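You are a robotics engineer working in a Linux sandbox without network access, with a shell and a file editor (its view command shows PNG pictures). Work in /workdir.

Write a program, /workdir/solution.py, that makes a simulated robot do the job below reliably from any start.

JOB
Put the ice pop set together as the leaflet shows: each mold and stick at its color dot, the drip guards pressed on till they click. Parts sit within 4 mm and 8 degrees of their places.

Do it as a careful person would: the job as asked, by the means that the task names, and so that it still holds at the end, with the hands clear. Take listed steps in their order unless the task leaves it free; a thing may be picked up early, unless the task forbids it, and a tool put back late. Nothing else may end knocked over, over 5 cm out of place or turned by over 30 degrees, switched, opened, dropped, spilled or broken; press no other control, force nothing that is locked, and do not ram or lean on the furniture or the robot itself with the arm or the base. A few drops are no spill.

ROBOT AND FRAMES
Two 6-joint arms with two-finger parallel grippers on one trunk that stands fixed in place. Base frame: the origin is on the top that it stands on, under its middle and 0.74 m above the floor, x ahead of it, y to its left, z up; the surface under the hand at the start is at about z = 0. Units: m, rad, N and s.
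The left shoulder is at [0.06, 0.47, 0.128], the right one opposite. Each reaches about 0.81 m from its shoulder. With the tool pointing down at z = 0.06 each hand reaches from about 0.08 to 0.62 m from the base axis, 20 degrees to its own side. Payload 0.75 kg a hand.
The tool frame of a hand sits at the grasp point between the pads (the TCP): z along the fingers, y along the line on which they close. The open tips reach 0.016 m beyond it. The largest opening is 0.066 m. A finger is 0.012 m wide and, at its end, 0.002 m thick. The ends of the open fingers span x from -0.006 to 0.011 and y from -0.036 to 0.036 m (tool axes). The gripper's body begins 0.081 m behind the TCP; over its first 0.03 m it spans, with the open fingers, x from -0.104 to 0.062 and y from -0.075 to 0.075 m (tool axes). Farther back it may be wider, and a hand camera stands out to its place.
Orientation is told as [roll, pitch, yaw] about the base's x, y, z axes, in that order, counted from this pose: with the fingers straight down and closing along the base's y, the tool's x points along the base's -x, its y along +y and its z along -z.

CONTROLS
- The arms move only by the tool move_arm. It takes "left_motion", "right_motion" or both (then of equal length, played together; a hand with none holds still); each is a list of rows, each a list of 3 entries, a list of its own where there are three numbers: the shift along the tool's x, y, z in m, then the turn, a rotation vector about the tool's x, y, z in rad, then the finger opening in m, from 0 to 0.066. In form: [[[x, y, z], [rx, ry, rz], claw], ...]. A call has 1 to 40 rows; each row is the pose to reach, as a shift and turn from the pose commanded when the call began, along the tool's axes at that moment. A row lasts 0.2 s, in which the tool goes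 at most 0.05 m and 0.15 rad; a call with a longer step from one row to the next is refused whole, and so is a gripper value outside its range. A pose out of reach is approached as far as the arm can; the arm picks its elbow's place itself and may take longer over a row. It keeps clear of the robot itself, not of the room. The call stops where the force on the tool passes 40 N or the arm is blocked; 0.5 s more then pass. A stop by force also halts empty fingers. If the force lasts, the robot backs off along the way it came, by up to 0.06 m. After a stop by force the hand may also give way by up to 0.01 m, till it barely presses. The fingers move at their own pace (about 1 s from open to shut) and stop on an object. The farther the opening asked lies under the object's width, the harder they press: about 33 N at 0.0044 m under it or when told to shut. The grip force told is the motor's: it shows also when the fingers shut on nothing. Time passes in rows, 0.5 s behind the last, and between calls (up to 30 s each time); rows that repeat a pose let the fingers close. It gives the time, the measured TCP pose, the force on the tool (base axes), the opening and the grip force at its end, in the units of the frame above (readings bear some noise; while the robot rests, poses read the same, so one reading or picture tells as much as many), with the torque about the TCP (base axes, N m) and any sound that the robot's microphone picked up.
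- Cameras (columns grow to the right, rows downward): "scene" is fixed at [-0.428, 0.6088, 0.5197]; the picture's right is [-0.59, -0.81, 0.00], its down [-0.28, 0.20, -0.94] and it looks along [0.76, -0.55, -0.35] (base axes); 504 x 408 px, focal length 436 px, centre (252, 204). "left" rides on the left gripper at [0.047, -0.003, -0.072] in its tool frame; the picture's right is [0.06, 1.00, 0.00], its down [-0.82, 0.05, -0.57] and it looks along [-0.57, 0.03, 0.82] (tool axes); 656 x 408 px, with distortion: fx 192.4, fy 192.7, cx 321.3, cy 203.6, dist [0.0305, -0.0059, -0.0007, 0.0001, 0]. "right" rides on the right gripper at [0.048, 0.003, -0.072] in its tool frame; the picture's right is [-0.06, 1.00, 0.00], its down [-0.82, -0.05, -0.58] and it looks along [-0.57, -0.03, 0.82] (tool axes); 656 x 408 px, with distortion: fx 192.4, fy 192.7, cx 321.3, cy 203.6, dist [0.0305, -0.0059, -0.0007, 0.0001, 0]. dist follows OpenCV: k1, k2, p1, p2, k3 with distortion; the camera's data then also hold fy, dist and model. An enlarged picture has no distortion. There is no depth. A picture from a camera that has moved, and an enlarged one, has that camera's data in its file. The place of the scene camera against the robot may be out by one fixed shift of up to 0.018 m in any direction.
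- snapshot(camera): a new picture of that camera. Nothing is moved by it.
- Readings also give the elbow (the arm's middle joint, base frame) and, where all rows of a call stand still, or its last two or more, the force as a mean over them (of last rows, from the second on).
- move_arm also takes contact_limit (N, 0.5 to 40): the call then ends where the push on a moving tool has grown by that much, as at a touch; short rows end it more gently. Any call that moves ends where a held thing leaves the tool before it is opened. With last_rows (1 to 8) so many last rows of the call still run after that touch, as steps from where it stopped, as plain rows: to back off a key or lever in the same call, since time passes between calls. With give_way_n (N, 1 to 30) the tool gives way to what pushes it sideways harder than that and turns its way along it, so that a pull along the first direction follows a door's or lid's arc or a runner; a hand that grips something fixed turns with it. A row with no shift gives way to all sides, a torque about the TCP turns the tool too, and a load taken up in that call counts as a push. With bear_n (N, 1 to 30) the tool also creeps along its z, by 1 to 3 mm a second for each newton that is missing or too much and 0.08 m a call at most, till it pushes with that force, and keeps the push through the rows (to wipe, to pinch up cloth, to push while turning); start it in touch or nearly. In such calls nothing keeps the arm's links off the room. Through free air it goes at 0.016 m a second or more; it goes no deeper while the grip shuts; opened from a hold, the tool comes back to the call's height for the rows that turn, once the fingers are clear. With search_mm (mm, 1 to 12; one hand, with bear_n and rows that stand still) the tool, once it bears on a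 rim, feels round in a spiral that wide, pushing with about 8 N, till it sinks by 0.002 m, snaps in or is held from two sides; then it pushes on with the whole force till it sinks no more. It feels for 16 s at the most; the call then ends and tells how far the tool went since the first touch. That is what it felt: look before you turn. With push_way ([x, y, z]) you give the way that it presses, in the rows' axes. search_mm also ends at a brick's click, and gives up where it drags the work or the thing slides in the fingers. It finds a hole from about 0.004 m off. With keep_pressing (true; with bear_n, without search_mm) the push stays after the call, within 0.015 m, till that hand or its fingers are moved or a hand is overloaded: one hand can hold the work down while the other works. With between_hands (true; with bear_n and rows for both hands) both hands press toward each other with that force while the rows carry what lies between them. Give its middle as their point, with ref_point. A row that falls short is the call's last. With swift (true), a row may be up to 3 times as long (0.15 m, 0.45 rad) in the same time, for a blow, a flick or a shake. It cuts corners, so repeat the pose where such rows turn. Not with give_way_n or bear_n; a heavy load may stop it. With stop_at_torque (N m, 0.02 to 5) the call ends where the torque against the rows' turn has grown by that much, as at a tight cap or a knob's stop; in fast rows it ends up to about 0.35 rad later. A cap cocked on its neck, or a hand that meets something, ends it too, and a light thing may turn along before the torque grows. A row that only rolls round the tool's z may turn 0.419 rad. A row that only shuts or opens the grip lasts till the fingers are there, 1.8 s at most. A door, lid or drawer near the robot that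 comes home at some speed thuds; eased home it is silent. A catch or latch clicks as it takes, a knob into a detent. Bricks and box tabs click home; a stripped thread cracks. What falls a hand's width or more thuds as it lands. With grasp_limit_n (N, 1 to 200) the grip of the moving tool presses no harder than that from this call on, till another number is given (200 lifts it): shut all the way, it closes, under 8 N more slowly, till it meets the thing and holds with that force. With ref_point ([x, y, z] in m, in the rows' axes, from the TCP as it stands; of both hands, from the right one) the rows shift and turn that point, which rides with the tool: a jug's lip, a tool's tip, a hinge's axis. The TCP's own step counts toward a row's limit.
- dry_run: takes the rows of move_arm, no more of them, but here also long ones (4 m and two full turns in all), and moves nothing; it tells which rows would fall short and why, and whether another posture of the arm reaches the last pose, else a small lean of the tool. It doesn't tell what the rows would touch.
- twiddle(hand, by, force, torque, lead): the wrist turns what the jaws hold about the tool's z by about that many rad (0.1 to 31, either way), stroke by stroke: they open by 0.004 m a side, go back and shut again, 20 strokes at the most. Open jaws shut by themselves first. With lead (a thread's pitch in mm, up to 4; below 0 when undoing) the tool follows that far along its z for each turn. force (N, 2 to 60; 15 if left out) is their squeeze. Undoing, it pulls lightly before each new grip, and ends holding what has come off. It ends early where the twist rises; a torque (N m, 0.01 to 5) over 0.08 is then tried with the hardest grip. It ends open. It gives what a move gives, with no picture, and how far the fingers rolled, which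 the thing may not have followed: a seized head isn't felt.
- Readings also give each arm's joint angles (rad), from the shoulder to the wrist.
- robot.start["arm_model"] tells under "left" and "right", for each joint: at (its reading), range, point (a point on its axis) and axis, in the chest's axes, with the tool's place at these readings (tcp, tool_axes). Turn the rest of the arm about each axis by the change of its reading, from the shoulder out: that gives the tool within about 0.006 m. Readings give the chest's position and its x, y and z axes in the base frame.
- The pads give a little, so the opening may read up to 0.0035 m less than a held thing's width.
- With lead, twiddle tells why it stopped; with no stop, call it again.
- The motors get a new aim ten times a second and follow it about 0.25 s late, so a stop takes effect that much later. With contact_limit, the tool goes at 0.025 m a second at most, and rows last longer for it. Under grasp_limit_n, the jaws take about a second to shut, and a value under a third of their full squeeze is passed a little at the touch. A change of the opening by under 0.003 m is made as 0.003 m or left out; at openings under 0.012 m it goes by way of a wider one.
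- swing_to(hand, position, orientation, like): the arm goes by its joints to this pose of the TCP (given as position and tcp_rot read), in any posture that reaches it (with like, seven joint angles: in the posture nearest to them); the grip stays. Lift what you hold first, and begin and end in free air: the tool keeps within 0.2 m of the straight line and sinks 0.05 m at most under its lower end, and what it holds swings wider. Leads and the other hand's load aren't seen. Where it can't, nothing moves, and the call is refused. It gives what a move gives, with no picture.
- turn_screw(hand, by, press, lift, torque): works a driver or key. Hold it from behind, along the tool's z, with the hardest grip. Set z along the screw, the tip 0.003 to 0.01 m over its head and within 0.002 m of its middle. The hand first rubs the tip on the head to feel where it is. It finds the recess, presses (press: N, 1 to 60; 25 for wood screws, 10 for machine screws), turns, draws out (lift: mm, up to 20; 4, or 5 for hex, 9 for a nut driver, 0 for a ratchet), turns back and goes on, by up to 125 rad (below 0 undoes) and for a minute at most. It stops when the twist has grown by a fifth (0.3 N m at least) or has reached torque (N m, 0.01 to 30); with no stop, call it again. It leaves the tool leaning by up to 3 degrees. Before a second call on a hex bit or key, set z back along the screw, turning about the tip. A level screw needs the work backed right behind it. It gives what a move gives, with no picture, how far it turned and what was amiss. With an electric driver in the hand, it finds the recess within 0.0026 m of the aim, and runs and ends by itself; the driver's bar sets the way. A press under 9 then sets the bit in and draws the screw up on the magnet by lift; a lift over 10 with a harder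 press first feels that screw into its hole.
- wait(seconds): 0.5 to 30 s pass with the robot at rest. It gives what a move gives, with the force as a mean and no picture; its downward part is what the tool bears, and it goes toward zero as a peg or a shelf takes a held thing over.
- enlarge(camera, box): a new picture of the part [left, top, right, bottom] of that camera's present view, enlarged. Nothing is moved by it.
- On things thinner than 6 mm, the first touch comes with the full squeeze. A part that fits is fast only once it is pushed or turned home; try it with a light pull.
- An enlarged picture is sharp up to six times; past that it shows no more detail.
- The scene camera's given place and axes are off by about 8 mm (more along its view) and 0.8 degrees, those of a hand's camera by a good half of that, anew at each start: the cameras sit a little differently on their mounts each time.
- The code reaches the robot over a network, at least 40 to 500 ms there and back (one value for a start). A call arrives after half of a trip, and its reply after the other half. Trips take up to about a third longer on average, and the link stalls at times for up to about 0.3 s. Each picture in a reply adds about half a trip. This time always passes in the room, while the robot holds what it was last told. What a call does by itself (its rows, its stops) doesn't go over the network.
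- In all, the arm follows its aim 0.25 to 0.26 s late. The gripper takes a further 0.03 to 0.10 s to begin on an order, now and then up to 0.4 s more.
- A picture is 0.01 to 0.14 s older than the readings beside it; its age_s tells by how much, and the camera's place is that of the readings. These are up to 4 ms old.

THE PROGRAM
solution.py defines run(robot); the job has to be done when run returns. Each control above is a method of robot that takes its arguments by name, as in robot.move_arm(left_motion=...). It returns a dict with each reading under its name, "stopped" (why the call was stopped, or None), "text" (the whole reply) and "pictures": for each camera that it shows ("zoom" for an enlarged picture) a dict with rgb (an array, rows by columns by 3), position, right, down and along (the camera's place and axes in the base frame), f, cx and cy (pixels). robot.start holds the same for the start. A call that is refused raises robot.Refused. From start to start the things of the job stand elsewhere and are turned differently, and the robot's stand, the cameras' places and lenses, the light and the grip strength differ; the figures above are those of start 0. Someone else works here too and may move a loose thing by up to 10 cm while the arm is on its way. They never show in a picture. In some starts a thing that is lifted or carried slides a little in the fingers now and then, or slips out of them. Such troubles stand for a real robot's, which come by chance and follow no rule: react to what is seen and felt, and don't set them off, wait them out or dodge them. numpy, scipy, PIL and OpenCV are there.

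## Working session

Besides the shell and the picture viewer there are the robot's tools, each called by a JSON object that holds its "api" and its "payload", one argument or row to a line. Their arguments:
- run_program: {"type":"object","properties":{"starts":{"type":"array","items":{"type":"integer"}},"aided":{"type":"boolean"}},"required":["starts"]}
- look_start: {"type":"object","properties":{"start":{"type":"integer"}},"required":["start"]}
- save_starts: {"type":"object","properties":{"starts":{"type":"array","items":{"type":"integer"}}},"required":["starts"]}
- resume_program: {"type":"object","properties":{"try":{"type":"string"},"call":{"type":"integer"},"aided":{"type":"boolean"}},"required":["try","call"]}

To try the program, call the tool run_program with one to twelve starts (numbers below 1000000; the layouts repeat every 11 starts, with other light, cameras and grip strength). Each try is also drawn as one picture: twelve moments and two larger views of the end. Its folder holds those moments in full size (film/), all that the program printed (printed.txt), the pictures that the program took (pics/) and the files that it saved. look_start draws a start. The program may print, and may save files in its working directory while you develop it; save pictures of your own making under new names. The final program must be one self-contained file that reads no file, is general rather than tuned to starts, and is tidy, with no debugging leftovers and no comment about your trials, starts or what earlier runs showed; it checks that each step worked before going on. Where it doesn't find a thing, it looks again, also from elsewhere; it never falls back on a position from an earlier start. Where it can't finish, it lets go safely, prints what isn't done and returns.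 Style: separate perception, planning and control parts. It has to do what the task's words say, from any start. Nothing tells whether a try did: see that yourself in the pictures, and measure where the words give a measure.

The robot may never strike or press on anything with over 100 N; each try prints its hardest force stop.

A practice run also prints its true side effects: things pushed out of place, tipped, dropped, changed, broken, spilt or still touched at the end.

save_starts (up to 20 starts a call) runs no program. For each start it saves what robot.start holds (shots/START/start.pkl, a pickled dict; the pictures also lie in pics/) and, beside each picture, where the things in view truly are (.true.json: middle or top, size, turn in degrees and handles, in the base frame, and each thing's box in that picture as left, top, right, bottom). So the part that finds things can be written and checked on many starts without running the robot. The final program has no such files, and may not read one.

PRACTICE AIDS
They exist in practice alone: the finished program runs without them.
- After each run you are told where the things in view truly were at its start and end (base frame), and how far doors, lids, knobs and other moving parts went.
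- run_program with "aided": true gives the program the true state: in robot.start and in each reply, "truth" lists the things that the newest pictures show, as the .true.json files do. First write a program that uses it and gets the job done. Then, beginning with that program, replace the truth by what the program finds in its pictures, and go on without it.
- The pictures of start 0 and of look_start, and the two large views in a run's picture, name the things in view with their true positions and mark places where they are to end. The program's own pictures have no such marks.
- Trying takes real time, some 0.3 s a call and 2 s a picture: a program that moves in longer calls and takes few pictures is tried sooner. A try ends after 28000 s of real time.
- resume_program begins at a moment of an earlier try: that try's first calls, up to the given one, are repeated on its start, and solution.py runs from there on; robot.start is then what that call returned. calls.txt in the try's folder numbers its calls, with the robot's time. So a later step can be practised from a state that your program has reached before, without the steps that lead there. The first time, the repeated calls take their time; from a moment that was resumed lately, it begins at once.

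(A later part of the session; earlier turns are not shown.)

```bash
cd /workdir && cat src/a_geometry.py src/b_robot.py src/c_parts.py
```

```text
"""Puts the ice pop set together: molds into the stand, drip guards pressed on, sticks through the guards.

The file runs from the general to the particular: geometry, models, perception, planning, control, and the job.
Poses are 4 x 4 matrices in the base frame; most functions take stacks of them as well.
"""
import itertools
from dataclasses import dataclass, field

import cv2
import numpy as np
from scipy import ndimage
from scipy.spatial import ConvexHull
from scipy.spatial.transform import Rotation

# ---------------------------------------------------------------------------------------------------------------------
# Geometry
# ---------------------------------------------------------------------------------------------------------------------

X, Y, Z = 0, 1, 2
MM = 0.001
DEG = np.pi / 180


def make_pose(rotation, position):
    rotation, position = np.asarray(rotation, float), np.asarray(position, float)
    pose = np.zeros(np.broadcast_shapes(rotation.shape[:-2], position.shape[:-1]) + (4, 4))
    pose[..., :3, :3], pose[..., :3, 3], pose[..., 3, 3] = rotation, position, 1
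    return pose


def shift(x=0.0, y=0.0, z=0.0):
    return make_pose(np.eye(3), np.stack(np.broadcast_arrays(x, y, z), -1))


def turn(axis, angle):
    i, j = (axis + 1) % 3, (axis + 2) % 3
    pose = np.zeros(np.shape(angle) + (4, 4))
    pose[..., axis, axis] = pose[..., 3, 3] = 1
    pose[..., i, i] = pose[..., j, j] = np.cos(angle)
    pose[..., j, i], pose[..., i, j] = np.sin(angle), -np.sin(angle)
    return pose


def invert(pose):
    back = np.swapaxes(pose[..., :3, :3], -1, -2)
    return make_pose(back, -(back @ pose[..., :3, 3:])[..., 0])


def place_points(pose, points):
    return points @ np.swapaxes(pose[..., :3, :3], -1, -2) + pose[..., None, :3, 3]


def from_twist(twist):
    """The pose of a shift (first three numbers) and a rotation vector (last three)."""
    twist = np.asarray(twist, float)
    rotation = Rotation.from_rotvec(twist[..., 3:].reshape(-1, 3)).as_matrix()
    return make_pose(rotation.reshape(twist.shape[:-1] + (3, 3)), twist[..., :3])


def to_twist(pose):
    vector = Rotation.from_matrix(pose[..., :3, :3].reshape(-1, 3, 3)).as_rotvec()
    return np.concatenate([pose[..., :3, 3], vector.reshape(pose.shape[:-2] + (3,))], -1)


def blend(start, end, shares):
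    """Poses on the straight way from one pose to another."""
    twist = to_twist(invert(start) @ end)
    return start[..., None, :, :] @ from_twist(np.asarray(shares)[:, None] * twist[..., None, :])


def length(vectors):
    return np.linalg.norm(vectors, axis=-1)


def unit(vectors):
    return vectors / (length(vectors)[..., None] + 1e-12)


def apart(first, second):
    """Distance and angle between two poses."""
    twist = to_twist(invert(first) @ second)
    return length(twist[..., :3]), length(twist[..., 3:])


def combinations(*axes):
    """Flat arrays that run through every combination of the given values."""
    return [values.ravel() for values in np.meshgrid(*axes, indexing="ij")]


def rounded_outline(half_x, half_y, radius, z, facets=4):
    """Corners of a rounded rectangle, counterclockwise."""
    corners = []
    for quarter, (sx, sy) in enumerate([(1, 1), (-1, 1), (-1, -1), (1, -1)]):
        for angle in (quarter + np.linspace(0, 1, facets + 1)) * np.pi / 2:
            corners.append([sx * (half_x - radius) + radius * np.cos(angle),
                            sy * (half_y - radius) + radius * np.sin(angle), z])
    return np.array(corners)


@dataclass
class Block:
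    """An obstacle: a box whose edges along its z are rounded."""
    pose: np.ndarray
    half: tuple
    radius: float = 0.0

    def distance(self, points):
        beyond = np.abs((points - self.pose[:3, 3]) @ self.pose[:3, :3]) - self.half
        x, y, z = beyond[:, X] + self.radius, beyond[:, Y] + self.radius, beyond[:, Z]
        side = np.hypot(np.maximum(x, 0), np.maximum(y, 0)) + np.minimum(np.maximum(x, y), 0) - self.radius
        return np.hypot(np.maximum(side, 0), np.maximum(z, 0)) + np.minimum(np.maximum(side, z), 0)

    @staticmethod
    def rod(start, end, radius):
        start, end = np.asarray(start, float), np.asarray(end, float)
        rotation = Rotation.align_vectors([end - start], [[0, 0, 1]])[0].as_matrix()
        return Block(make_pose(rotation, (start + end) / 2), (radius, radius, length(end - start) / 2), radius)
# ---------------------------------------------------------------------------------------------------------------------
# Models: the robot
# ---------------------------------------------------------------------------------------------------------------------

SIDES = ("left", "right")
SHOULDER = {"left": np.array([0.06, 0.47, 0.128]), "right": np.array([0.06, -0.47, 0.128])}
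JOINT_SIGNS = {"left": np.array([-1, 1, 1, -1, 1, -1]), "right": np.ones(6)}
JOINT_AXES = (Z, Y, Y, X, Y, X)
JOINT_LOW = np.array([-2.9, -1.72, 0.45, -1.9, 0.3, -2.97])
JOINT_HIGH = np.array([2.9, 1.17, 2.9, 1.9, 2.14, 2.97])
UPPER_ARM, FOREARM, HAND = (0.06, 0.0, 0.3), 0.3, 0.2
POINTING_DOWN = turn(Y, np.pi)
WIDEST = 0.066

# Cross sections of a finger from its tip back: z, least and greatest x, inner and outer face beyond the jaw's line.
FINGER_SECTIONS = MM * np.array([(16, -3, 10, 0, 2), (0, -9, 15, 1.5, 10), (-20, -17, 21, 4, 21),
                                 (-45, -27, 29, 7, 30), (-75, -19, 20, 8, 30)])
# The rest of the hand as boxes (x from, to, y from, to, z from, to): rail, camera, motor, bracket, wrist.
HAND_BOXES = MM * np.array([(-22, 22, -77, 77, -99, -76), (25, 62, -16, 16, -95, -70), (-40, 28, -30, 30, -135, -95),
                            (-118, -40, -26, 26, -138, -95), (-32, 32, -38, 38, -222, -135)])
FIXED_BLOCKS = [Block.rod((0, 0, 0), (0, 0, 0.046), 0.049), Block.rod((0, 0, 0), (0, 0, 0.1), 0.041),
                Block.rod((0, 0, 0.09), (-0.26, 0, 0.8), 0.024)]
for _x, _y, _z in SHOULDER.values():
    FIXED_BLOCKS += [Block.rod((_x, _y, 0), (_x, _y, 0.02), 0.108), Block.rod((_x, _y, 0), (_x, _y, 0.17), 0.078),
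                     Block(shift(_x - 0.14, _y, 0.03), (0.07, 0.06, 0.03))]


def link_poses(side, joints):
    """The poses of the six joints and, last, of the tool."""
    joints = np.asarray(joints, float) - [0, 0, np.pi / 2, 0, 0, 0]
    steps = [shift(*SHOULDER[side]), np.eye(4), shift(*UPPER_ARM), shift(FOREARM), np.eye(4), np.eye(4)]
    poses = [np.eye(4)]
    for index, (step, axis) in enumerate(zip(steps, JOINT_AXES)):
        poses.append(poses[-1] @ step @ turn(axis, joints[..., index]))
    return poses[1:] + [poses[-1] @ shift(HAND) @ turn(Y, np.pi / 2)]


def tool_pose(side, joints):
    return link_poses(side, joints)[-1]


def solve_joints(side, pose):
    """The elbow-up joint angles for a tool pose; not a number where it is out of reach."""
    wrist = pose[..., :3, 3] - HAND * pose[..., :3, Z] - SHOULDER[side]
    upper, reach = length(UPPER_ARM), length(wrist)
    with np.errstate(invalid="ignore"):
        at_shoulder = np.arccos((upper ** 2 + reach ** 2 - FOREARM ** 2) / (2 * upper * reach))
        at_elbow = np.arccos((upper ** 2 + FOREARM ** 2 - reach ** 2) / (2 * upper * FOREARM))
    waist = np.arctan2(wrist[..., Y], wrist[..., X])
    upper_rise = np.arctan2(wrist[..., Z], length(wrist[..., :2])) + at_shoulder
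    forearm_dip = np.pi - at_elbow - upper_rise
    shoulder = np.arctan2(UPPER_ARM[Z], UPPER_ARM[X]) - upper_rise
    rest = invert(turn(Z, waist) @ turn(Y, forearm_dip)) @ pose @ turn(Y, -np.pi / 2)
    return np.stack([waist, shoulder, forearm_dip + np.pi / 2 - shoulder, np.arctan2(rest[..., 1, 0], -rest[..., 2, 0]),
                     np.arccos(np.clip(rest[..., 0, 0], -1, 1)), np.arctan2(rest[..., 0, 1], rest[..., 0, 2])], -1)


def joint_room(joints):
    """How far the joints are from their nearest limit; below zero where they cannot be reached."""
    return np.nan_to_num(np.minimum(joints - JOINT_LOW, JOINT_HIGH - joints).min(-1), nan=-1.0)


def jacobian(side, joints, point=None):
    """Shift of a point on the tool and turn of the tool (rows) for a turn of each joint (columns)."""
    *poses, tool = link_poses(side, joints)
    point = tool[..., :3, 3] if point is None else point
    return np.stack([np.concatenate([np.cross(pose[..., :3, axis], point - pose[..., :3, 3]), pose[..., :3, axis]], -1)
                     for pose, axis in zip(poses, JOINT_AXES)], -1)


def gravity_load(side, joints):
    """Roughly the torque of the arm's weight on each joint."""
    poses = link_poses(side, joints)
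    masses = [(1, 0.8, (0.04, 0, 0.2)), (2, 0.73, (0.19, 0, 0)), (4, 0.11, (0.046, 0, 0)), (5, 0.5, (0.11, 0, 0.01))]
    load = np.zeros(np.shape(joints))
    for link, mass, centre in masses:
        point = place_points(poses[link], np.array([centre]))[..., 0, :]
        load[..., :link + 1] -= 9.81 * mass * jacobian(side, joints, point)[..., Z, :link + 1]
    return load


def finger_corners(opening, sign, sections=FINGER_SECTIONS):
    return np.array([(x, sign * (opening / 2 + y), z) for z, *rest in sections for x in rest[:2] for y in rest[2:]])


def box_surface(box, spacing):
    axes = [np.linspace(low, high, int(np.ceil((high - low) / spacing)) + 1) for low, high in np.reshape(box, (3, 2))]
    points = np.stack(combinations(*axes), -1)
    return points[np.isclose(points[..., None], np.reshape(box, (3, 2))).any((1, 2))]


def hand_spheres(opening):
    """Spheres (x, y, z, radius) that cover the hand with the margin that it needs."""
    spheres = []
    for z in MM * np.array([16, 12, 7, 0, -8, -17, -27, -38, -50, -62, -74]):
        low, high, inner, outer = [np.interp(-z, -FINGER_SECTIONS[:, 0], column) for column in FINGER_SECTIONS.T[1:]]
        spheres += [(x, sign * (opening / 2 + y), z, 1.2 * MM + 0.04 * (0.016 - z)) for sign in (-1, 1)
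                    for x in np.linspace(low, high, 3 if z > -0.01 else 4) for y in (inner, outer)]
    spheres += [(*point, 7 * MM) for point in BODY_POINTS]
    return np.array(spheres)


BODY_POINTS = np.vstack([box_surface(box, spacing) for box, spacing in zip(HAND_BOXES, (0.023, 0.02, 0.04, 0.027, 0.045))])
# ---------------------------------------------------------------------------------------------------------------------
# Models: the parts. Each has its origin in its middle, z up as it finally stands, x across its thin side.
# ---------------------------------------------------------------------------------------------------------------------

CONTOUR, CREASE, MARK = 0, 1, 2


def loft(*outlines):
    """The corners of a convex piece from outlines given in millimetres."""
    return MM * np.vstack([rounded_outline(*outline) for outline in outlines])


def edge_samples(start, end, first, second, kind, spacing):
    """Rows of point, direction, the normals of the faces on either side, kind and length, along one edge."""
    count = max(1, round(length(end - start) / spacing))
    return [[*(start + (index + 0.5) / count * (end - start)), *unit(end - start), *first, *second, kind,
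             length(end - start) / count] for index in range(count)]


class Shape:
    """A part as convex pieces, with flat outlines (marks) that show from above, some through a rim (window)."""

    def __init__(self, name, pieces, marks=(), window=None, spacing=2.5 * MM):
        self.name, self.window = name, window
        self.corners, self.planes, rows = np.vstack(pieces), [], []
        self.half = np.abs(self.corners).max(0)
        self.pieces = pieces
        for corners in pieces:
            hull = ConvexHull(corners)
            self.planes.append(np.unique(hull.equations.round(7), axis=0))
            for facet, corner in itertools.product(range(len(hull.simplices)), range(3)):
                other = hull.neighbors[facet, corner]
                first, second = hull.equations[facet, :3], hull.equations[other, :3]
                if other > facet and first @ second < 0.99999:
                    start, end = corners[np.delete(hull.simplices[facet], corner)]
                    rows += edge_samples(start, end, first, second, CREASE if first @ second < 0.3 else CONTOUR, spacing)
        for corners in marks:
            for start, end in zip(corners, np.roll(corners, -1, 0)):
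                if length(end - start) > 1e-6:
                    rows += edge_samples(start, end, (0, 0, 1), unit(np.cross(end - start, (0, 0, 1))), MARK, spacing)
        rows = np.array(rows)
        self.points, self.directions, self.first, self.second = np.split(rows[:, :12], 4, 1)
        self.kinds, self.lengths = rows[:, 12], rows[:, 13]

    def hides(self, eye, points):
        """Which points (in the part's frame) lie behind the part as seen from the eye."""
        hidden = np.zeros(len(points), bool)
        for planes in self.planes:
            at_eye, at_points = planes[:, :3] @ eye + planes[:, 3] + 2e-4, points @ planes[:, :3].T + planes[:, 3] + 2e-4
            with np.errstate(divide="ignore", invalid="ignore"):
                crossing = at_eye / (at_eye - at_points)
            enters = np.where(at_eye > 0, np.where(at_points < 0, crossing, 2), 0).max(1)
            leaves = np.where((at_eye <= 0) & (at_points > 0), crossing, 1).min(1)
            hidden |= enters < leaves
        return hidden

    def edges_seen(self, eye):
        """The indices of the edge samples that show from the eye, and which of them lie on the outline."""
        rays = unit(eye - self.points)
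        first, second = (self.first * rays).sum(1), (self.second * rays).sum(1)
        mark = self.kinds == MARK
        outline = ~mark & (first * second < 0)
        seen = outline | ((self.kinds == CREASE) & (first > 0.15) & (second > 0.15))
        seen[seen] = ~self.hides(eye, self.points[seen])
        through = first > 0.15
        if self.window is not None:
            depth = (self.half[Z] - self.points[:, Z]) / np.maximum(first, 0.15)
            through &= (depth < 1e-4) | (np.abs(self.points + rays * depth[:, None])[:, :2] < self.window).all(1)
        indices = np.flatnonzero(seen | (mark & through))
        return indices, outline[indices]


SLOT_PITCH, SLOT_Y, DOT_Y = 0.062, 0.008, -0.034
SLOT_X = (np.arange(4) - 1.5) * SLOT_PITCH
STAND = Shape("stand", [loft((130, 50, 9.5, -9), (130, 50, 9.5, 9))],
              [loft((12, 23, 4.5, 9)) + (x, SLOT_Y, 0) for x in SLOT_X]
              + [loft((7.8, 7.8, 7.8, 9.3)) + (x, DOT_Y, 0) for x in SLOT_X], spacing=5 * MM)
MOLD = Shape("mold", [loft((11, 22, 3, -45), (14, 25, 5, 45))], [loft((12, 23, 3, 45))])
GUARD = Shape("drip guard", [loft((18, 29, 6, -2), (18, 29, 6, 9)), loft((11.5, 22.5, 3, -9), (11.5, 22.5, 3, -1))],
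              [loft((15, 26, 3, 9)), loft((15, 26, 3, 1)), loft((2.5, 7, 0, 1))], window=(15.5 * MM, 26.5 * MM))
STICK = Shape("stick", [(loft((22, 11, 4, -5), (22, 11, 4, 5)) + (0.034, 0, 0))[:, ::-1],
                        MM * np.array([(x, y * side, z) for x in (-1.5, 1.5) for side in (-1, 1)
                                       for y, z in ((3, -56), (6, -48), (6, 13))])])
```

```bash
cd /workdir && cat src/d_perception.py src/e_calibration.py src/f_planning.py src/h_control.py
```

```text
# ---------------------------------------------------------------------------------------------------------------------
# Perception
# ---------------------------------------------------------------------------------------------------------------------


def camera_pose(picture):
    axes = Rotation.from_matrix(np.column_stack([picture["right"], picture["down"], picture["along"]]))
    return make_pose(axes.as_matrix(), picture["position"])


class View:
    """An enlarged, hence undistorted, picture of a hand's camera."""

    def __init__(self, picture, calibration, opening):
        self.rgb, self.calibration, self.opening = picture["rgb"], calibration, opening
        self.focal, self.centre = picture["f"], np.array([picture["cx"], picture["cy"]]) - 0.5
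        self.joints = solve_joints(calibration.side, camera_pose(picture) @ invert(calibration.mount))
        self.update()

    def update(self, finger_margin=1.5 * MM):
        """Takes the camera's place, and where the fingers hide the scene, from the present calibration."""
        self.camera = self.calibration.camera(self.joints)
        self.free = np.ones(self.rgb.shape[:2], np.uint8)
        rail = box_surface(HAND_BOXES[0], 1.0)
        for corners in (finger_corners(self.opening, -1), finger_corners(self.opening, 1), rail):
            seen = place_points(invert(self.calibration.eye), corners)
            seen = (seen[:, None] + finger_margin * np.array([(1, 1, 0), (1, -1, 0), (-1, 1, 0), (-1, -1, 0)])).reshape(-1, 3)
            cv2.fillConvexPoly(self.free, cv2.convexHull(self.pixels(seen).round().astype(np.int32)), 0)
        self.free[:3], self.free[-3:], self.free[:, :3], self.free[:, -3:] = 0, 0, 0, 0

    def pixels(self, seen):
        """Where points in the camera's frame fall in the picture."""
        return self.focal * seen[..., :2] / np.maximum(seen[..., 2:], 0.004) + self.centre

    def locate(self, points):
        """Row and column of points of the base frame, and whether the picture shows that place."""
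        seen = place_points(invert(self.camera), points)
        column, row = np.moveaxis(self.pixels(seen) + 0.5, -1, 0)
        row = np.clip(row, 0, self.free.shape[0] - 1).astype(int)
        column = np.clip(column, 0, self.free.shape[1] - 1).astype(int)
        return row, column, (self.free[row, column] > 0) & (seen[..., Z] > 0.02)

    def profiles(self, pixels, normals, offsets):
        """The picture's colours across edges, smoothed along them."""
        along = normals[:, None, ::-1] * (1, -1)
        across = pixels[:, None] + offsets[..., None] * normals[:, None]
        return sum(cv2.remap(self.rgb, (across + step * along).astype(np.float32), None, cv2.INTER_LINEAR,
                             borderMode=cv2.BORDER_REPLICATE).astype(np.float32) for step in (-1.5, -0.5, 0.5, 1.5)) / 4


@dataclass
class Fit:
    """A fitted pose, the share of the expected edges that were found, their number, and how firmly they fix it."""
    pose: np.ndarray
    quality: float = 0.0
    support: float = 0.0
    information: np.ndarray = None


@dataclass
class Edges:
    """Expected edges: how they move (pixels) with the pose, and the edge strength at offsets across each."""
    motion: np.ndarray
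    offsets: np.ndarray
    strength: np.ndarray
    weights: np.ndarray
    scale: np.ndarray


def measure_edges(view, shape, pose, frame, reach, hiders):
    to_camera = invert(view.camera) @ pose
    indices, outline = shape.edges_seen(invert(to_camera)[:3, 3])
    points = place_points(pose, shape.points[indices])
    shown = view.locate(points)[2]
    for other, other_pose in hiders:
        back = invert(other_pose)
        shown[shown] = ~other.hides((back @ view.camera)[:3, 3], place_points(back, points[shown]))
    if shown.sum() < 4:
        return None
    indices, outline, points = indices[shown], outline[shown], points[shown]
    seen = place_points(to_camera, shape.points[indices])
    pixels, scale = view.pixels(seen), view.focal / seen[:, Z]
    along = (view.pixels(seen + 1e-4 * shape.directions[indices] @ to_camera[:3, :3].T) - pixels) / 1e-4
    normals = unit(along)[:, ::-1] * (1, -1)
    offsets = np.linspace(-1, 1, 41) * np.maximum(reach * scale, 4.0)[:, None]
    half_step = np.maximum(0.8, 0.5 * (offsets[:, 1:2] - offsets[:, :1]))
    change = np.log((view.profiles(pixels, normals, offsets + half_step) + 20)
                    / (view.profiles(pixels, normals, offsets - half_step) + 20))
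    light = change.mean(-1)
    strength = np.hypot(light, 1.5 * length(change - light[..., None]))
    push = np.column_stack([normals, -(normals * seen[:, :2]).sum(1) / seen[:, Z]]) * scale[:, None]
    push = push @ (invert(view.camera) @ frame)[:3, :3]
    motion = np.hstack([push, np.cross(place_points(invert(frame), points), push)])
    weights = shape.lengths[indices] * length(along) / scale / (2.5 * MM)
    return Edges(motion, offsets, strength, weights * np.where(outline | (shape.kinds[indices] == MARK), 1, 0.3), scale)


def edge_peaks(edges):
    """Places and merits (0 to 1) of the strength's peaks across each edge."""
    before, at, after = edges.strength[:, :-2], edges.strength[:, 1:-1], edges.strength[:, 2:]
    step = edges.offsets[:, 1:2] - edges.offsets[:, :1]
    places = edges.offsets[:, 1:-1] + step * np.clip(0.5 * (before - after) / np.minimum(before - 2 * at + after, -1e-6), -1, 1)
    merits = np.clip((at - 0.025) / 0.1, 0, 1) * (at / (at.max(1, keepdims=True) + 1e-6)) ** 0.3
    return places, merits * ((at > before) & (at >= after))


def search_twist(edges, twist, spread, reach, random):
    """Samples its way to the twist that lays the most edges on peaks; for starts too rough to refine."""
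    merits = np.pad(edge_peaks(edges)[1], ((0, 0), (1, 1)))
    motion = edges.motion / (edges.offsets[:, 1:2] - edges.offsets[:, :1])
    mean, covariance, rows = twist, np.diag(np.square(spread)), np.arange(len(motion))
    for width in (5, 3.5, 2.5, 1.8, 1.3, 1):
        nearness = np.exp(-0.5 * ((np.arange(41)[:, None] - np.arange(41)) / width) ** 2)
        reward = np.pad((merits[:, :, None] * nearness).max(1), ((0, 0), (1, 1)), constant_values=0.1)
        samples = random.multivariate_normal(mean, covariance, 400, method="eigh")
        columns = np.clip((samples - twist) @ motion.T + 21.5, 0, 42).astype(int)
        scores = reward[rows, columns] @ edges.weights / edges.weights.sum() - 0.004 * np.square(samples / spread).sum(1)
        best = samples[np.argsort(-scores)[:30]]
        mean, covariance = best.mean(0), 1.3 * np.cov(best.T) + 0.1 * covariance
    return mean


def fit_edges(shape, pose, views, spread, frame=None, reach=4 * MM, hiders=()):
    """Lays a shape on the edges in the views. It may shift and turn by about `spread` along the axes of `frame`."""
    frame = shift(*pose[:3, 3]) if frame is None else frame
    start, twist, spread, random = invert(frame) @ pose, np.zeros(6), np.asarray(spread), np.random.default_rng(0)
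    reaches = [reach * 0.5 ** step for step in range(6) if reach * 0.5 ** step > 2 * MM] + [2 * MM, 1 * MM]
    for stage, reach in enumerate(reaches):
        moved = frame @ from_twist(twist)
        found = [measure_edges(view, shape, moved @ start, make_pose(frame[:3, :3], moved[:3, 3]), reach, hiders) for view in views]
        found = [vars(edges).values() for edges in found if edges is not None]
        if not found:
            return Fit(pose)
        edges, before = Edges(*map(np.concatenate, zip(*found))), twist
        if stage == 0 and reach > 3 * MM:
            twist = search_twist(edges, twist, spread, reach, random)
        places, merits = edge_peaks(edges)
        finest = np.hypot(0.45, 0.15 * MM * edges.scale)
        for share in (0.2, 0.14, 0.1, 0.1, 0, 0, 0) if stage == len(reaches) - 1 else (0.2, 0.15, 0.1, 0.1):
            width = np.maximum(share * reach * edges.scale, finest)
            misses = places - (edges.motion @ (twist - before))[:, None]
            likely = merits * np.exp(-0.5 * (misses / width[:, None]) ** 2)
            trust = edges.weights / (likely.sum(1) + 0.1) / width ** 2
            information = 0.25 * (edges.motion.T * trust * likely.sum(1)) @ edges.motion
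            pull = 0.25 * edges.motion.T @ (trust * (likely * misses).sum(1)) - twist / spread ** 2
            twist = twist + np.linalg.solve(information + np.diag(spread ** -2.0), pull)
    hits = np.minimum(3 * merits, 1) * np.exp(-0.5 * (misses / (1.5 * finest[:, None])) ** 4)
    support = hits.max(1) @ edges.weights
    return Fit(frame @ from_twist(twist) @ start, support / edges.weights.sum(), support, information)
class Calibration:
    """Where an arm truly is for its readings: offsets of its joints, of its camera's mount and of its base."""
    SPREAD = np.array([0.02, 0.02, 0.02, 0.05, 0.03, 0.03] + [0.005] * 3 + [0.008] * 3 + [0.003] * 3 + [0.006] * 3)

    def __init__(self, side, mount, errors=np.zeros(18)):
        self.side, self.mount = side, mount
        self.adopt(errors)

    def adopt(self, errors):
        self.errors = errors
        self.base = shift(*SHOULDER[self.side]) @ from_twist(errors[12:]) @ shift(*-SHOULDER[self.side])
        self.eye = self.mount @ from_twist(errors[6:12])

    def links(self, joints):
        return [self.base @ pose for pose in link_poses(self.side, joints + self.errors[:6])]

    def tool(self, joints):
        return self.base @ tool_pose(self.side, joints + self.errors[:6])

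    def camera(self, joints):
        return self.tool(joints) @ self.eye

    def joints(self, tool):
        return solve_joints(self.side, invert(self.base) @ tool) - self.errors[:6]

    def sensitivity(self, joints, subject):
        """How a subject seems to shift and turn (in its own frame) in the camera for each of the errors."""
        seen = invert(self.camera(joints)) @ subject
        changed = [Calibration(self.side, self.mount, self.errors + step).camera(joints) for step in 1e-5 * np.eye(18)]
        return np.moveaxis(to_twist(invert(seen) @ invert(np.array(changed)) @ subject), 0, -1) / 1e-5
# ---------------------------------------------------------------------------------------------------------------------
# Planning
# ---------------------------------------------------------------------------------------------------------------------

AMPLE = 0.03


class Surroundings:
    """What one arm has to keep clear of."""

    def __init__(self, calibration, blocks, ground=None):
        self.calibration, self.ground = calibration, ground
        self.blocks = FIXED_BLOCKS + list(blocks)

    def sphere_gaps(self, points, radii):
        """For each row of spheres the least gap to anything, up to what counts as ample."""
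        radii = np.broadcast_to(radii, points.shape[:-1]).ravel()
        flat = points.reshape(-1, 3)
        gaps = np.minimum(flat[:, Z] - radii - (self.ground.height(flat) if self.ground else 0), AMPLE)
        lowest = np.argsort(flat[:, Z])
        x, y, z = flat[lowest].T.copy()
        for block in self.blocks:
            centre, extent = block.pose[:3, 3], np.abs(block.pose[:3, :3]) @ block.half + radii.max() + AMPLE
            below = slice(np.searchsorted(z, centre[Z] + extent[Z]))
            near = lowest[below][(np.abs(x[below] - centre[X]) < extent[X]) & (np.abs(y[below] - centre[Y]) < extent[Y])]
            gaps[near] = np.minimum(gaps[near], block.distance(flat[near]) - radii[near])
        return gaps.reshape(points.shape[:-1]).min(-1)

    def clearance(self, joints, opening, load=None):
        """The least gap of arm, hand and load (spheres in the tool's frame) in each posture; -1 if out of reach."""
        joints = np.asarray(joints)
        gaps = np.full(joints.shape[:-1], -1.0)
        reached = joint_room(joints) > 0
        if not reached.any():
            return gaps
        _, upper, fore, _, _, _, tool = self.calibration.links(joints[reached])
        spheres = hand_spheres(opening) if load is None else np.vstack([hand_spheres(opening), load])
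        arm = np.concatenate([place_points(upper, np.linspace((0, 0, 0.2), (0, 0, 0.3), 3)),
                              place_points(fore, np.linspace((0, 0, 0), (FOREARM, 0, 0), 8))], 1)
        body = place_points(invert(fore) @ tool, BODY_POINTS[BODY_POINTS[:, Z] > -0.14])
        body[..., X] -= np.clip(body[..., X], 0, FOREARM)
        least = np.minimum(self.sphere_gaps(place_points(tool, spheres[:, :3]), spheres[:, 3]), self.sphere_gaps(arm, 0.045))
        gaps[reached] = np.where(length(body).min(-1) > 0.035, least, -1.0)
        return gaps

    def straight(self, start, goal):
        """Joint angles along the straight way of the tool between two postures."""
        first, last = self.calibration.tool(start), self.calibration.tool(goal)
        distance, angle = apart(first, last)
        shares = np.linspace(0, 1, 2 + int(max(distance / 0.008, angle / 0.05)))
        return self.calibration.joints(blend(first, last, shares))

    def route(self, start, goal, opening, load=None):
        """An arch of joint angles from one posture to another that keeps clear of everything, or None."""
        ends = np.array([start, goal])
        motion = jacobian(self.calibration.side, ends) * np.array([1, 1, 1, 0.15, 0.15, 0.15])[:, None]
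        spread = np.swapaxes(motion, 1, 2) @ np.linalg.inv(motion @ np.swapaxes(motion, 1, 2) + 0.002 * np.eye(6))
        share = np.linspace(0, 1, 12 + int(np.abs(ends[1] - ends[0]).max() / 0.06))[:, None]
        at_ends = self.clearance(np.clip(ends, JOINT_LOW + 1e-6, JOINT_HIGH - 1e-6), opening, load) - 2 * MM
        wanted = np.minimum(np.minimum(at_ends[0] + 0.05 * share[:, 0], at_ends[1] + 0.05 * (1 - share[:, 0])), 0.02)
        random, tight = np.random.default_rng(0), []
        for attempt in range(120):
            rise = np.zeros((2, 6))
            rise[:, Z] = 0.05 * attempt if attempt < 6 else random.uniform(0, 0.35, 2)
            if attempt >= 6:
                rise[:, :2] = random.normal(0, 0.08, (2, 2))
            inner = np.clip(ends + (spread @ rise[..., None])[..., 0], JOINT_LOW + 0.01, JOINT_HIGH - 0.01)
            path = ((1 - share) ** 3 * ends[0] + 3 * share * (1 - share) ** 2 * inner[0]
                    + 3 * share ** 2 * (1 - share) * inner[1] + share ** 3 * ends[1])
            gaps = self.clearance(np.clip(path, JOINT_LOW + 1e-6, JOINT_HIGH - 1e-6), opening, load)
            if (gaps >= wanted).all():
                return path
            if gaps.min() > min(0, *at_ends):
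                tight.append((np.maximum(wanted - gaps, 0).max(), path))
        return min(tight, key=lambda option: option[0])[1] if tight else None


def arm_blocks(calibration, joints):
    """An arm at rest as obstacles for the other one."""
    shoulder, upper, fore, _, wrist, _, tool = calibration.links(joints)
    bend = (upper @ shift(0, 0, UPPER_ARM[Z] + 0.03))[:3, 3]
    return [Block.rod(shoulder[:3, 3], bend, 0.06), Block.rod(fore[:3, 3], wrist[:3, 3], 0.06),
            Block(tool @ shift(-0.028, 0, -0.115), (0.11, 0.1, 0.14))]


def viewing_poses(target, distances, leans):
    """Tool poses all round that have a point in the part of the hand camera's picture that the fingers leave free."""
    distance, lean, heading, roll = combinations(distances, leans, np.arange(8) * 45 * DEG, np.arange(12) * 30 * DEG)
    distinct = (lean > 0) | (heading == 0)
    return (shift(*target) @ turn(Z, heading) @ turn(Y, lean) @ turn(Z, roll - heading) @ POINTING_DOWN
            @ shift(-0.03, 0, -distance))[distinct]
# ---------------------------------------------------------------------------------------------------------------------
# Control
# ---------------------------------------------------------------------------------------------------------------------


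class Play:
    """Learns how far each joint's aim has to lead the joint, against its sag and against its friction.

    A joint's lead is: a local bias + a constant + sag * load + heading * (friction + growth * |load|).
    """

    def __init__(self, side):
        self.side = side
        self.terms = np.zeros((6, 5))
        self.terms[:, 2] = [0, -0.0025, -0.002, 0, 0, 0]
        self.terms[:, 3] = [0.0022, 0.009, 0.008, 0.0015, 0.003, 0.003]
        self.terms[:, 4] = [0, 0.0012, 0, 0, 0, 0]
        spread = np.array([[1, 2, 0, 1, 0], [3, 5, 1, 4, 0.6], [2, 5, 1, 3, 0.6],
                           [1, 2, 2, 1, 0], [2, 3, 2, 2, 0], [1, 2, 0, 2, 0]]) * 1e-3
        self.doubt = spread[:, :, None] ** 2 * np.eye(5)
        self.noise = np.array([0.7, 1.5, 1.5, 1, 1.5, 1]) * 1e-3

    def factors(self, joints, heading):
        load = gravity_load(self.side, joints)
        return np.stack(np.broadcast_arrays(1.0, 1.0, load, heading, heading * np.abs(load)), -1)

    def lead(self, joints, heading):
        return (self.factors(joints, heading) * self.terms).sum(-1)

    def learn(self, joints, heading, miss, travel):
        """Takes in by how much the joints missed their goal at the end of a move."""
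        fading = np.exp(-travel / 0.5)
        self.terms[:, 0] *= fading
        self.doubt[:, 0, :] *= fading
        self.doubt[:, :, 0] *= fading
        self.doubt[:, 0, 0] += self.noise ** 2 * (2 * (1 - fading ** 2) + 0.3)
        factors = self.factors(joints, heading)
        for joint in np.flatnonzero(heading):
            link = self.doubt[joint] @ factors[joint]
            gain = link / (factors[joint] @ link + self.noise[joint] ** 2)
            self.terms[joint] += gain * miss[joint]
            self.doubt[joint] -= np.outer(gain, link)


class Link:
    """The calls to the robot and its newest readings."""

    def __init__(self, robot):
        self.robot, self.readings = robot, robot.start

    def call(self, name, **arguments):
        reply = getattr(self.robot, name)(**arguments)
        if "left_position" in reply:
            self.readings = reply
        return reply


class Arm:
    """Moves one arm by its joint angles as they read."""

    def __init__(self, link, side):
        self.link, self.side, self.play = link, side, Play(side)
        self.opening, self.sounds = WIDEST, []
        mount = invert(self.read_pose()) @ camera_pose(link.readings["pictures"][side])
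        self.calibration = Calibration(side, mount)
        self.aim = None

    def read(self, name):
        return np.array(self.link.readings[f"{self.side}_{name}"])

    def read_pose(self):
        return make_pose(Rotation.from_euler("xyz", self.read("tcp_rot")).as_matrix(), self.read("position")) @ POINTING_DOWN

    def joints(self):
        """The joint readings, refined by the position, which is told more finely."""
        joints = self.read("joint angles")[[0, 1, 3, 4, 5, 6]] * JOINT_SIGNS[self.side]
        motion = jacobian(self.side, joints)[:3]
        miss = self.read("position") - tool_pose(self.side, joints)[:3, 3]
        return joints + motion.T @ np.linalg.solve(motion @ motion.T + 0.005 * np.eye(3), miss)

    def tool(self):
        return self.calibration.tool(self.joints())

    def anchor(self):
        """Sets the commanded pose, from which all rows count, to a known one that holds the arm where it is."""
        joints = self.joints()
        self.aim = tool_pose(self.side, joints + self.play.lead(joints, 0))
        angles = Rotation.from_matrix((self.aim @ POINTING_DOWN)[:3, :3]).as_euler("xyz")
        try:
            self.link.call("swing_to", hand=self.side, position=self.aim[:3, 3].tolist(), orientation=angles.tolist(),
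                           like=self.read("joint angles").tolist())
        except self.link.robot.Refused:
            pass

    def send(self, aims):
        """Plays a row for each of these joint aims; tells whether they all ran."""
        if self.aim is None:
            self.anchor()
        poses = [self.aim]
        for pose in tool_pose(self.side, aims):
            distance, angle = apart(poses[-1], pose)
            count = 1 + int(max(distance / 0.047, angle / 0.14))
            poses.extend(blend(poses[-1], pose, np.arange(1, count + 1) / count))
        for first in range(1, len(poses), 40):
            twists = to_twist(invert(self.aim) @ np.array(poses[first:first + 40]))
            rows = [[twist[:3].tolist(), twist[3:].tolist(), self.opening] for twist in twists]
            reply = self.link.call("move_arm", **{f"{self.side}_motion": rows})
            self.aim = self.aim @ from_twist(twists[-1])
            self.sounds.append(str(reply.get("heard", "")))
            if reply["stopped"]:
                self.aim = self.read_pose()
                return False
            if "short by" in reply["text"]:
                self.anchor()
                return False
        return True

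    def follow(self, path, step=0.03, learn=True):
        """Follows joint angles, about a step a row, and comes to rest at the last; tells whether it got through."""
        start = self.joints()
        path = np.vstack([start, path])
        tools = tool_pose(self.side, path)
        distance, angle = apart(tools[:-1], tools[1:])
        progress = np.concatenate([[0], np.cumsum(np.maximum(distance / step, angle / min(0.12, 6 * step)) + 1e-9)])
        pace = np.cumsum([0.6] + [1] * int(progress[-1]) + [0.5, 0.15])
        goals = np.stack([np.interp(pace / pace[-1] * progress[-1], progress, angles) for angles in path.T], -1)
        here, headings = start, [np.zeros(6)]
        for goal in goals:
            moves = np.abs(goal - here) > 4e-4
            headings.append(np.where(moves, np.sign(goal - here), headings[-1]))
            here = np.where(moves, goal, here)
        goals = np.vstack([goals] + 3 * [goals[-1]])
        headings = np.array(headings[1:] + 2 * [headings[-1]] + [np.zeros(6)])
        done = self.send(goals + self.play.lead(goals, headings))
        if done and learn:
            self.play.learn(goals[-1], headings[-2], goals[-1] - self.joints(), length(goals[-1] - start))
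        return done

    def grip(self, opening):
        self.opening = float(np.clip(opening, 0, WIDEST))
        self.link.call("move_arm", **{f"{self.side}_motion": [[[0, 0, 0], [0, 0, 0], self.opening]]})
```

```bash
cd /workdir && cat dev/rl.py dev/fake.py dev/x_data.py dev/record.py dev/t12.py dev/mont.py dev/plot.py; ls runs | tail -20
```

```text
import pickle, numpy as np, cv2, os, glob, sol as S
np.set_printoptions(precision=3,suppress=True,linewidth=170)
def load(run):
    L=pickle.load(open(f'/workdir/runs/{run}/log.pkl','rb'))
    files=sorted((f for f in glob.glob(f'/workdir/runs/{run}/pics/*.png') if not os.path.basename(f).startswith('000_')),key=lambda f:int(os.path.basename(f).split('_')[0])); it=iter(files)
    for i,(n,k,r) in enumerate(L):
        if isinstance(r,dict):
            for c,p in r.get('pictures',{}).items(): p['file']=f'/workdir/runs/{run}/pics/000_{c}.png' if i==0 else next(it)
    return L
def picture(run,L,i,cam=None):
    ps=L[i][2]['pictures']; cam=cam or list(ps)[0]; p=dict(ps[cam])
    p['rgb']=np.ascontiguousarray(cv2.imread(p['file'])[...,::-1]); return p
def pinhole(p):
    if 'dist' not in p: return p
    K=np.array([[p['f'],0,p['cx']-.5],[0,p['fy'],p['cy']-.5],[0,0,1]]); f=p['f']*1.25
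    K2=np.array([[f,0,327.5],[0,f,f*1.02-.5],[0,0,1]])
    m=cv2.initUndistortRectifyMap(K,np.array(p['dist']),None,K2,(656,408),cv2.CV_32FC1)
    q={k:v for k,v in p.items() if k not in('dist','fy')}; q.update(rgb=cv2.remap(p['rgb'],*m,cv2.INTER_CUBIC,borderMode=cv2.BORDER_REPLICATE),f=f,cx=328,cy=f*1.02); return q
from scipy.spatial.transform import Rotation
def readpose(r,h): return S.make_pose(Rotation.from_euler('xyz',r[h+'_tcp_rot']).as_matrix(),r[h+'_position'])@S.POINTING_DOWN
def dataset(run):
    L=load(run); st=L[0][2]; cal={h:S.Calibration(h,S.invert(readpose(st,h))@S.camera_pose(st['pictures'][h])) for h in S.SIDES}; V=[]; last=st; truth={}
    for i,(n,k,r) in enumerate(L):
        if not isinstance(r,dict): continue
        if 'left_position' in r: last=r
        for t in r.get('truth') or []: truth[t['name'],tuple(t['centre'])]=t
        if n in('snapshot','enlarge') and k['camera']!='scene':
            h=k['camera']; v=S.View(pinhole(picture(run,L,i)),cal[h],last[h+'_opening']); v.zoom=n=='enlarge'; v.index=i; v.side=h; V.append(v)
    return cal,V,list(truth.values())
def draw(v,items,scale=1,crop=None,mask=True):
    im=v.rgb.copy()
    if mask:
        c,_=cv2.findContours(v.free,cv2.RETR_LIST,cv2.CHAIN_APPROX_NONE); cv2.drawContours(im,c,-1,(0,255,255),1)
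    im=cv2.resize(im,None,fx=scale,fy=scale,interpolation=cv2.INTER_CUBIC); allu=[]
    for sh,T in items:
        tc=S.invert(v.camera)@T; i,o=sh.edges_seen(S.invert(tc)[:3,3]); u=(v.pixels(S.place_points(tc,sh.points[i]))+.5)*scale-.5; allu.append(u)
        for a in u:
            if np.abs(a).max()<1e4: cv2.circle(im,tuple(np.round(a*16).astype(int)),14,(255,0,255),-1,cv2.LINE_AA,4)
    if crop:
        u=np.vstack(allu); c=((u.min(0)+u.max(0))/2).astype(int); w,h=crop; x=int(np.clip(c[0]-w//2,0,max(0,im.shape[1]-w))); y=int(np.clip(c[1]-h//2,0,max(0,im.shape[0]-h))); im=im[y:y+h,x:x+w]
    return np.ascontiguousarray(im)
def text(im,t): cv2.putText(im,t,(4,14),0,.45,(0,0,0),3); cv2.putText(im,t,(4,14),0,.45,(255,255,0),1); return im
"""kinematic stand-in robot (no physics, blank pictures) to shake out planning code"""
import pickle, json, numpy as np, sol as S
from scipy.spatial.transform import Rotation
class Refused(Exception): pass
class Fake:
    Refused=Refused
    def __init__(s,n):
        s.start=pickle.load(open(f'/workdir/shots/{n}/start.pkl','rb')); T={}
        for c in ['scene','left','right']:
            for t in json.load(open(f'/workdir/shots/{n}/pics/000_{c}.true.json'))['things']: T[t['name'],tuple(t['centre'])]=t
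        s.start['truth']=s.truth=list(T.values()); s.r=dict(s.start); s.notes=[]; s.log=[]; s.rows=0
        s.cmd={h:S.make_pose(Rotation.from_euler('xyz',s.r[h+'_tcp_rot']).as_matrix(),s.r[h+'_position'])@S.POINTING_DOWN for h in S.SIDES}
    def reply(s):
        for h,T in s.cmd.items():
            q=S.solve_joints(h,T)*S.JOINT_SIGNS[h]; assert np.isfinite(q).all()
            s.r[h+'_joint angles']=list(np.insert(q,2,0)); s.r[h+'_position']=list(T[:3,3]); s.r[h+'_tcp_rot']=list(Rotation.from_matrix((T@S.POINTING_DOWN)[:3,:3]).as_euler('xyz'))
        return dict(s.r,text='',stopped=None)
    def move_arm(s,**k):
        for h in S.SIDES:
            if h+'_motion' in k:
                r=k[h+'_motion']; s.rows+=len(r); s.cmd[h]=s.cmd[h]@S.from_twist(r[-1][0]+r[-1][1])
        s.log.append(1); return s.reply()
    def swing_to(s,**k): return s.reply()
    def snapshot(s,**k): s.log.append(1); return {}
    def enlarge(s,**k): s.log.append(1); return {}
SURVEY=[(0.36,0.33,0),(0.40,0.30,90),(0.38,0.16,90),(0.30,0.10,0),(0.27,0.10,-90),(0.15,0.13,-90),(0.16,0.24,0),(0.12,0.24,-180),(-0.06,0.23,-180),(-0.08,0.25,-90)]
def run(robot):
    link=Link(robot); arms={s:Arm(link,s) for s in SIDES}
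    T={t['name']:t for t in robot.start['truth']}
    def around(a,extra=[]):
        o=arms['left' if a.side=='right' else 'right']
        return Surroundings(a.calibration,arm_blocks(o.calibration,o.joints())+[Block(shift(0.2,0,0.06),(0.6,0.36,0.06))]+extra)
    def go(a,q):
        p=around(a).route(a.joints(),q,a.opening)
        if p is None: print('no route',a.side,a.joints().round(2),q.round(2),a.calibration.tool(q)[:3,3].round(2),around(a).clearance(np.array([a.joints(),q]),WIDEST)); return False
        ok=a.follow(p); robot.notes.append((len(robot.log),a.side,q,a.joints()))
        return ok
    def park(a):
        s=1 if a.side=='left' else -1
        go(a,a.calibration.joints(shift(0.30,0.5*s,0.32)@POINTING_DOWN))
    for a in arms.values(): a.anchor()
    for a in arms.values(): park(a)
    for a in arms.values():
        s=1 if a.side=='left' else -1
        for x,y,yaw in SURVEY:
            q=a.calibration.joints(shift(x,y*s,0.3)@turn(Z,yaw*s*DEG)@POINTING_DOWN)
            if around(a).clearance(q[None],WIDEST)[0]<0.005: print('skip',x,y,yaw,q); continue
            go(a,q); link.call('snapshot',camera=a.side)
            T.update({t['name']:t for t in robot.truth})
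        st=T['ice pop stand']; stand=shift(*st['centre'])@turn(Z,st['yaw']*DEG)
        poses=viewing_poses(stand[:3,3],[0.17,0.23],np.array([0,20,38])*DEG)
        qs=a.calibration.joints(poses)
        qs=qs[(around(a).clearance(qs,WIDEST)>0.02)&(joint_room(qs)>0.1)]
        S=a.calibration.sensitivity(qs,stand)/np.array([.0005,.0005,.001,.005,.003,.002])[:,None]
        S=np.concatenate([S,np.broadcast_to(np.eye(6)[:,[0,1,5]]/np.array([.0005,.0005,.001,.005,.003,.002])[:,None],(len(qs),6,3))],-1)
        info=np.diag(1/np.r_[Calibration.SPREAD,.01,.01,.05]**2); add=np.swapaxes(S,1,2)@S; chosen=[]
        for k in range(9):
            i=np.argmax(np.linalg.slogdet(info+add)[1]); chosen.append(i); info=info+add[i]; add[i]=0
        while chosen:
            i=min(chosen,key=lambda i:np.abs(qs[i]-a.joints()).max()); chosen.remove(i)
            if go(a,qs[i]):
                link.call('snapshot',camera=a.side); link.call('enlarge',camera=a.side,box=[130,0,526,246])
        park(a)
import pickle as _pickle, time as _time, traceback as _tb
class _Recorder:
    def __init__(s,robot):
        s._r=robot; s.start=robot.start; s.Refused=robot.Refused; s.log=[('start',{},s._strip(robot.start))]; s.t0=_time.time(); s.spent=0; s.truth=robot.start.get('truth'); s.notes=[]
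    def _strip(s,r):
        r=dict(r); r['pictures']={c:{k:v for k,v in p.items() if k!='rgb'} for c,p in r.get('pictures',{}).items()}; return r
    def __getattr__(s,name):
        def call(**k):
            t=_time.time()
            try: r=getattr(s._r,name)(**k)
            except s.Refused as e:
                s.log.append((name,k,str(e))); raise
            finally: s.spent+=_time.time()-t
            s.log.append((name,k,s._strip(r)))
            if r.get('truth'): s.truth=r['truth']
            return r
        return call
_run=run
def run(robot):
    global REC
    REC=rec=_Recorder(robot)
    try: _run(rec)
    finally:
        _pickle.dump(rec.log,open('log.pkl','wb'))
        if rec.notes: _pickle.dump(rec.notes,open('notes.pkl','wb'))
        print('calls',len(rec.log),'real %.0f s'%(_time.time()-rec.t0),'in calls %.0f s'%rec.spent)
from rl import *
from plot import grid
import sys,time
for run in sys.argv[1:]:
    cal,V,truth=dataset(run); st=[t for t in truth if t['name']=='ice pop stand'][0]; T=S.shift(*st['centre'])@S.turn(2,st['yaw']*S.DEG); ims=[]
    for v in V:
        v.update(0.005)
        if v.locate(S.place_points(T,S.STAND.points))[2].mean()<0.5: continue
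        t=time.time(); frame=v.calibration.links(v.joints)[4]; frame=S.make_pose(np.eye(3),frame[:3,3])
        f=S.fit_edges(S.STAND,T,[v],[.008,.008,.008,.04,.04,.04],frame=v.camera,reach=0.03)
        d=S.to_twist(S.invert(T)@f.pose); print(v.index,v.side,v.zoom,'q %.2f sup %.0f'%(f.quality,f.support),d*1000,'%.2fs'%(time.time()-t))
        ims.append(text(draw(v,[(S.STAND,f.pose)],0.6),'%d %.2f'%(v.index,f.quality)))
    grid(ims[:25],5)
import sys,glob
from PIL import Image,ImageDraw
def mont(files,out,cols=3,scale=1.0):
    ims=[Image.open(f).convert('RGB') for f in files]
    ims=[i.resize((int(i.width*scale),int(i.height*scale)),Image.LANCZOS) for i in ims]
    W=max(i.width for i in ims); H=max(i.height for i in ims); R=(len(ims)+cols-1)//cols
    M=Image.new('RGB',(W*cols,H*R))
    for k,(i,f) in enumerate(zip(ims,files)):
        M.paste(i,((k%cols)*W,(k//cols)*H)); ImageDraw.Draw(M).text(((k%cols)*W+3,(k//cols)*H+3),f.split('/')[-1],fill=(255,255,0))
    M.save(out)
if __name__=='__main__':
    mont(sys.argv[3:],'/workdir/pics/a.png',int(sys.argv[1]),float(sys.argv[2]))
import numpy as np, cv2
def panel(series,title='',size=(300,210),line=False):
    W,H=size; im=np.full((H,W,3),255,np.uint8)
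    X=np.concatenate([np.ravel(s[0]) for s in series]); Y=np.concatenate([np.ravel(s[1]) for s in series])
    x0,x1,y0,y1=X.min(),X.max()+1e-9,Y.min(),Y.max()+1e-9
    f=lambda x,y:(int(45+(x-x0)/(x1-x0)*(W-55)),int(H-20-(y-y0)/(y1-y0)*(H-40)))
    for t in np.linspace(0,1,5):
        y=y0+t*(y1-y0); cv2.line(im,f(x0,y),f(x1,y),(220,220,220)); cv2.putText(im,'%.3g'%y,(0,f(x0,y)[1]+3),0,.33,(0,0,0))
        x=x0+t*(x1-x0); cv2.putText(im,'%.3g'%x,(f(x,y0)[0]-12,H-5),0,.33,(0,0,0))
    for x,y,c in series:
        pts=[f(a,b) for a,b in zip(x,y)]
        for p in pts: cv2.circle(im,p,2,c,-1)
        if line: cv2.polylines(im,[np.array(pts)],False,c)
    cv2.putText(im,title,(50,12),0,.4,(0,0,0)); return im
def grid(ims,cols,out='/workdir/pics/a.png'):
    H=max(i.shape[0] for i in ims); W=max(i.shape[1] for i in ims)
    ims=[np.pad(i,((0,H-i.shape[0]),(0,W-i.shape[1]),(0,0))) for i in ims]
    ims=ims+[np.zeros_like(ims[0])]*(-len(ims)%cols)
    cv2.imwrite(out,np.vstack([np.hstack(ims[i:i+cols]) for i in range(0,len(ims),cols)])[...,::-1])
002_start1
003_start0
004_start0
005_start0
006_start0
006_start3
007_start0
008_start0
009_start0
010_start0
011_start0
012_start0
013_start0
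014_start0
015_start22
015_start23
015_start28
```

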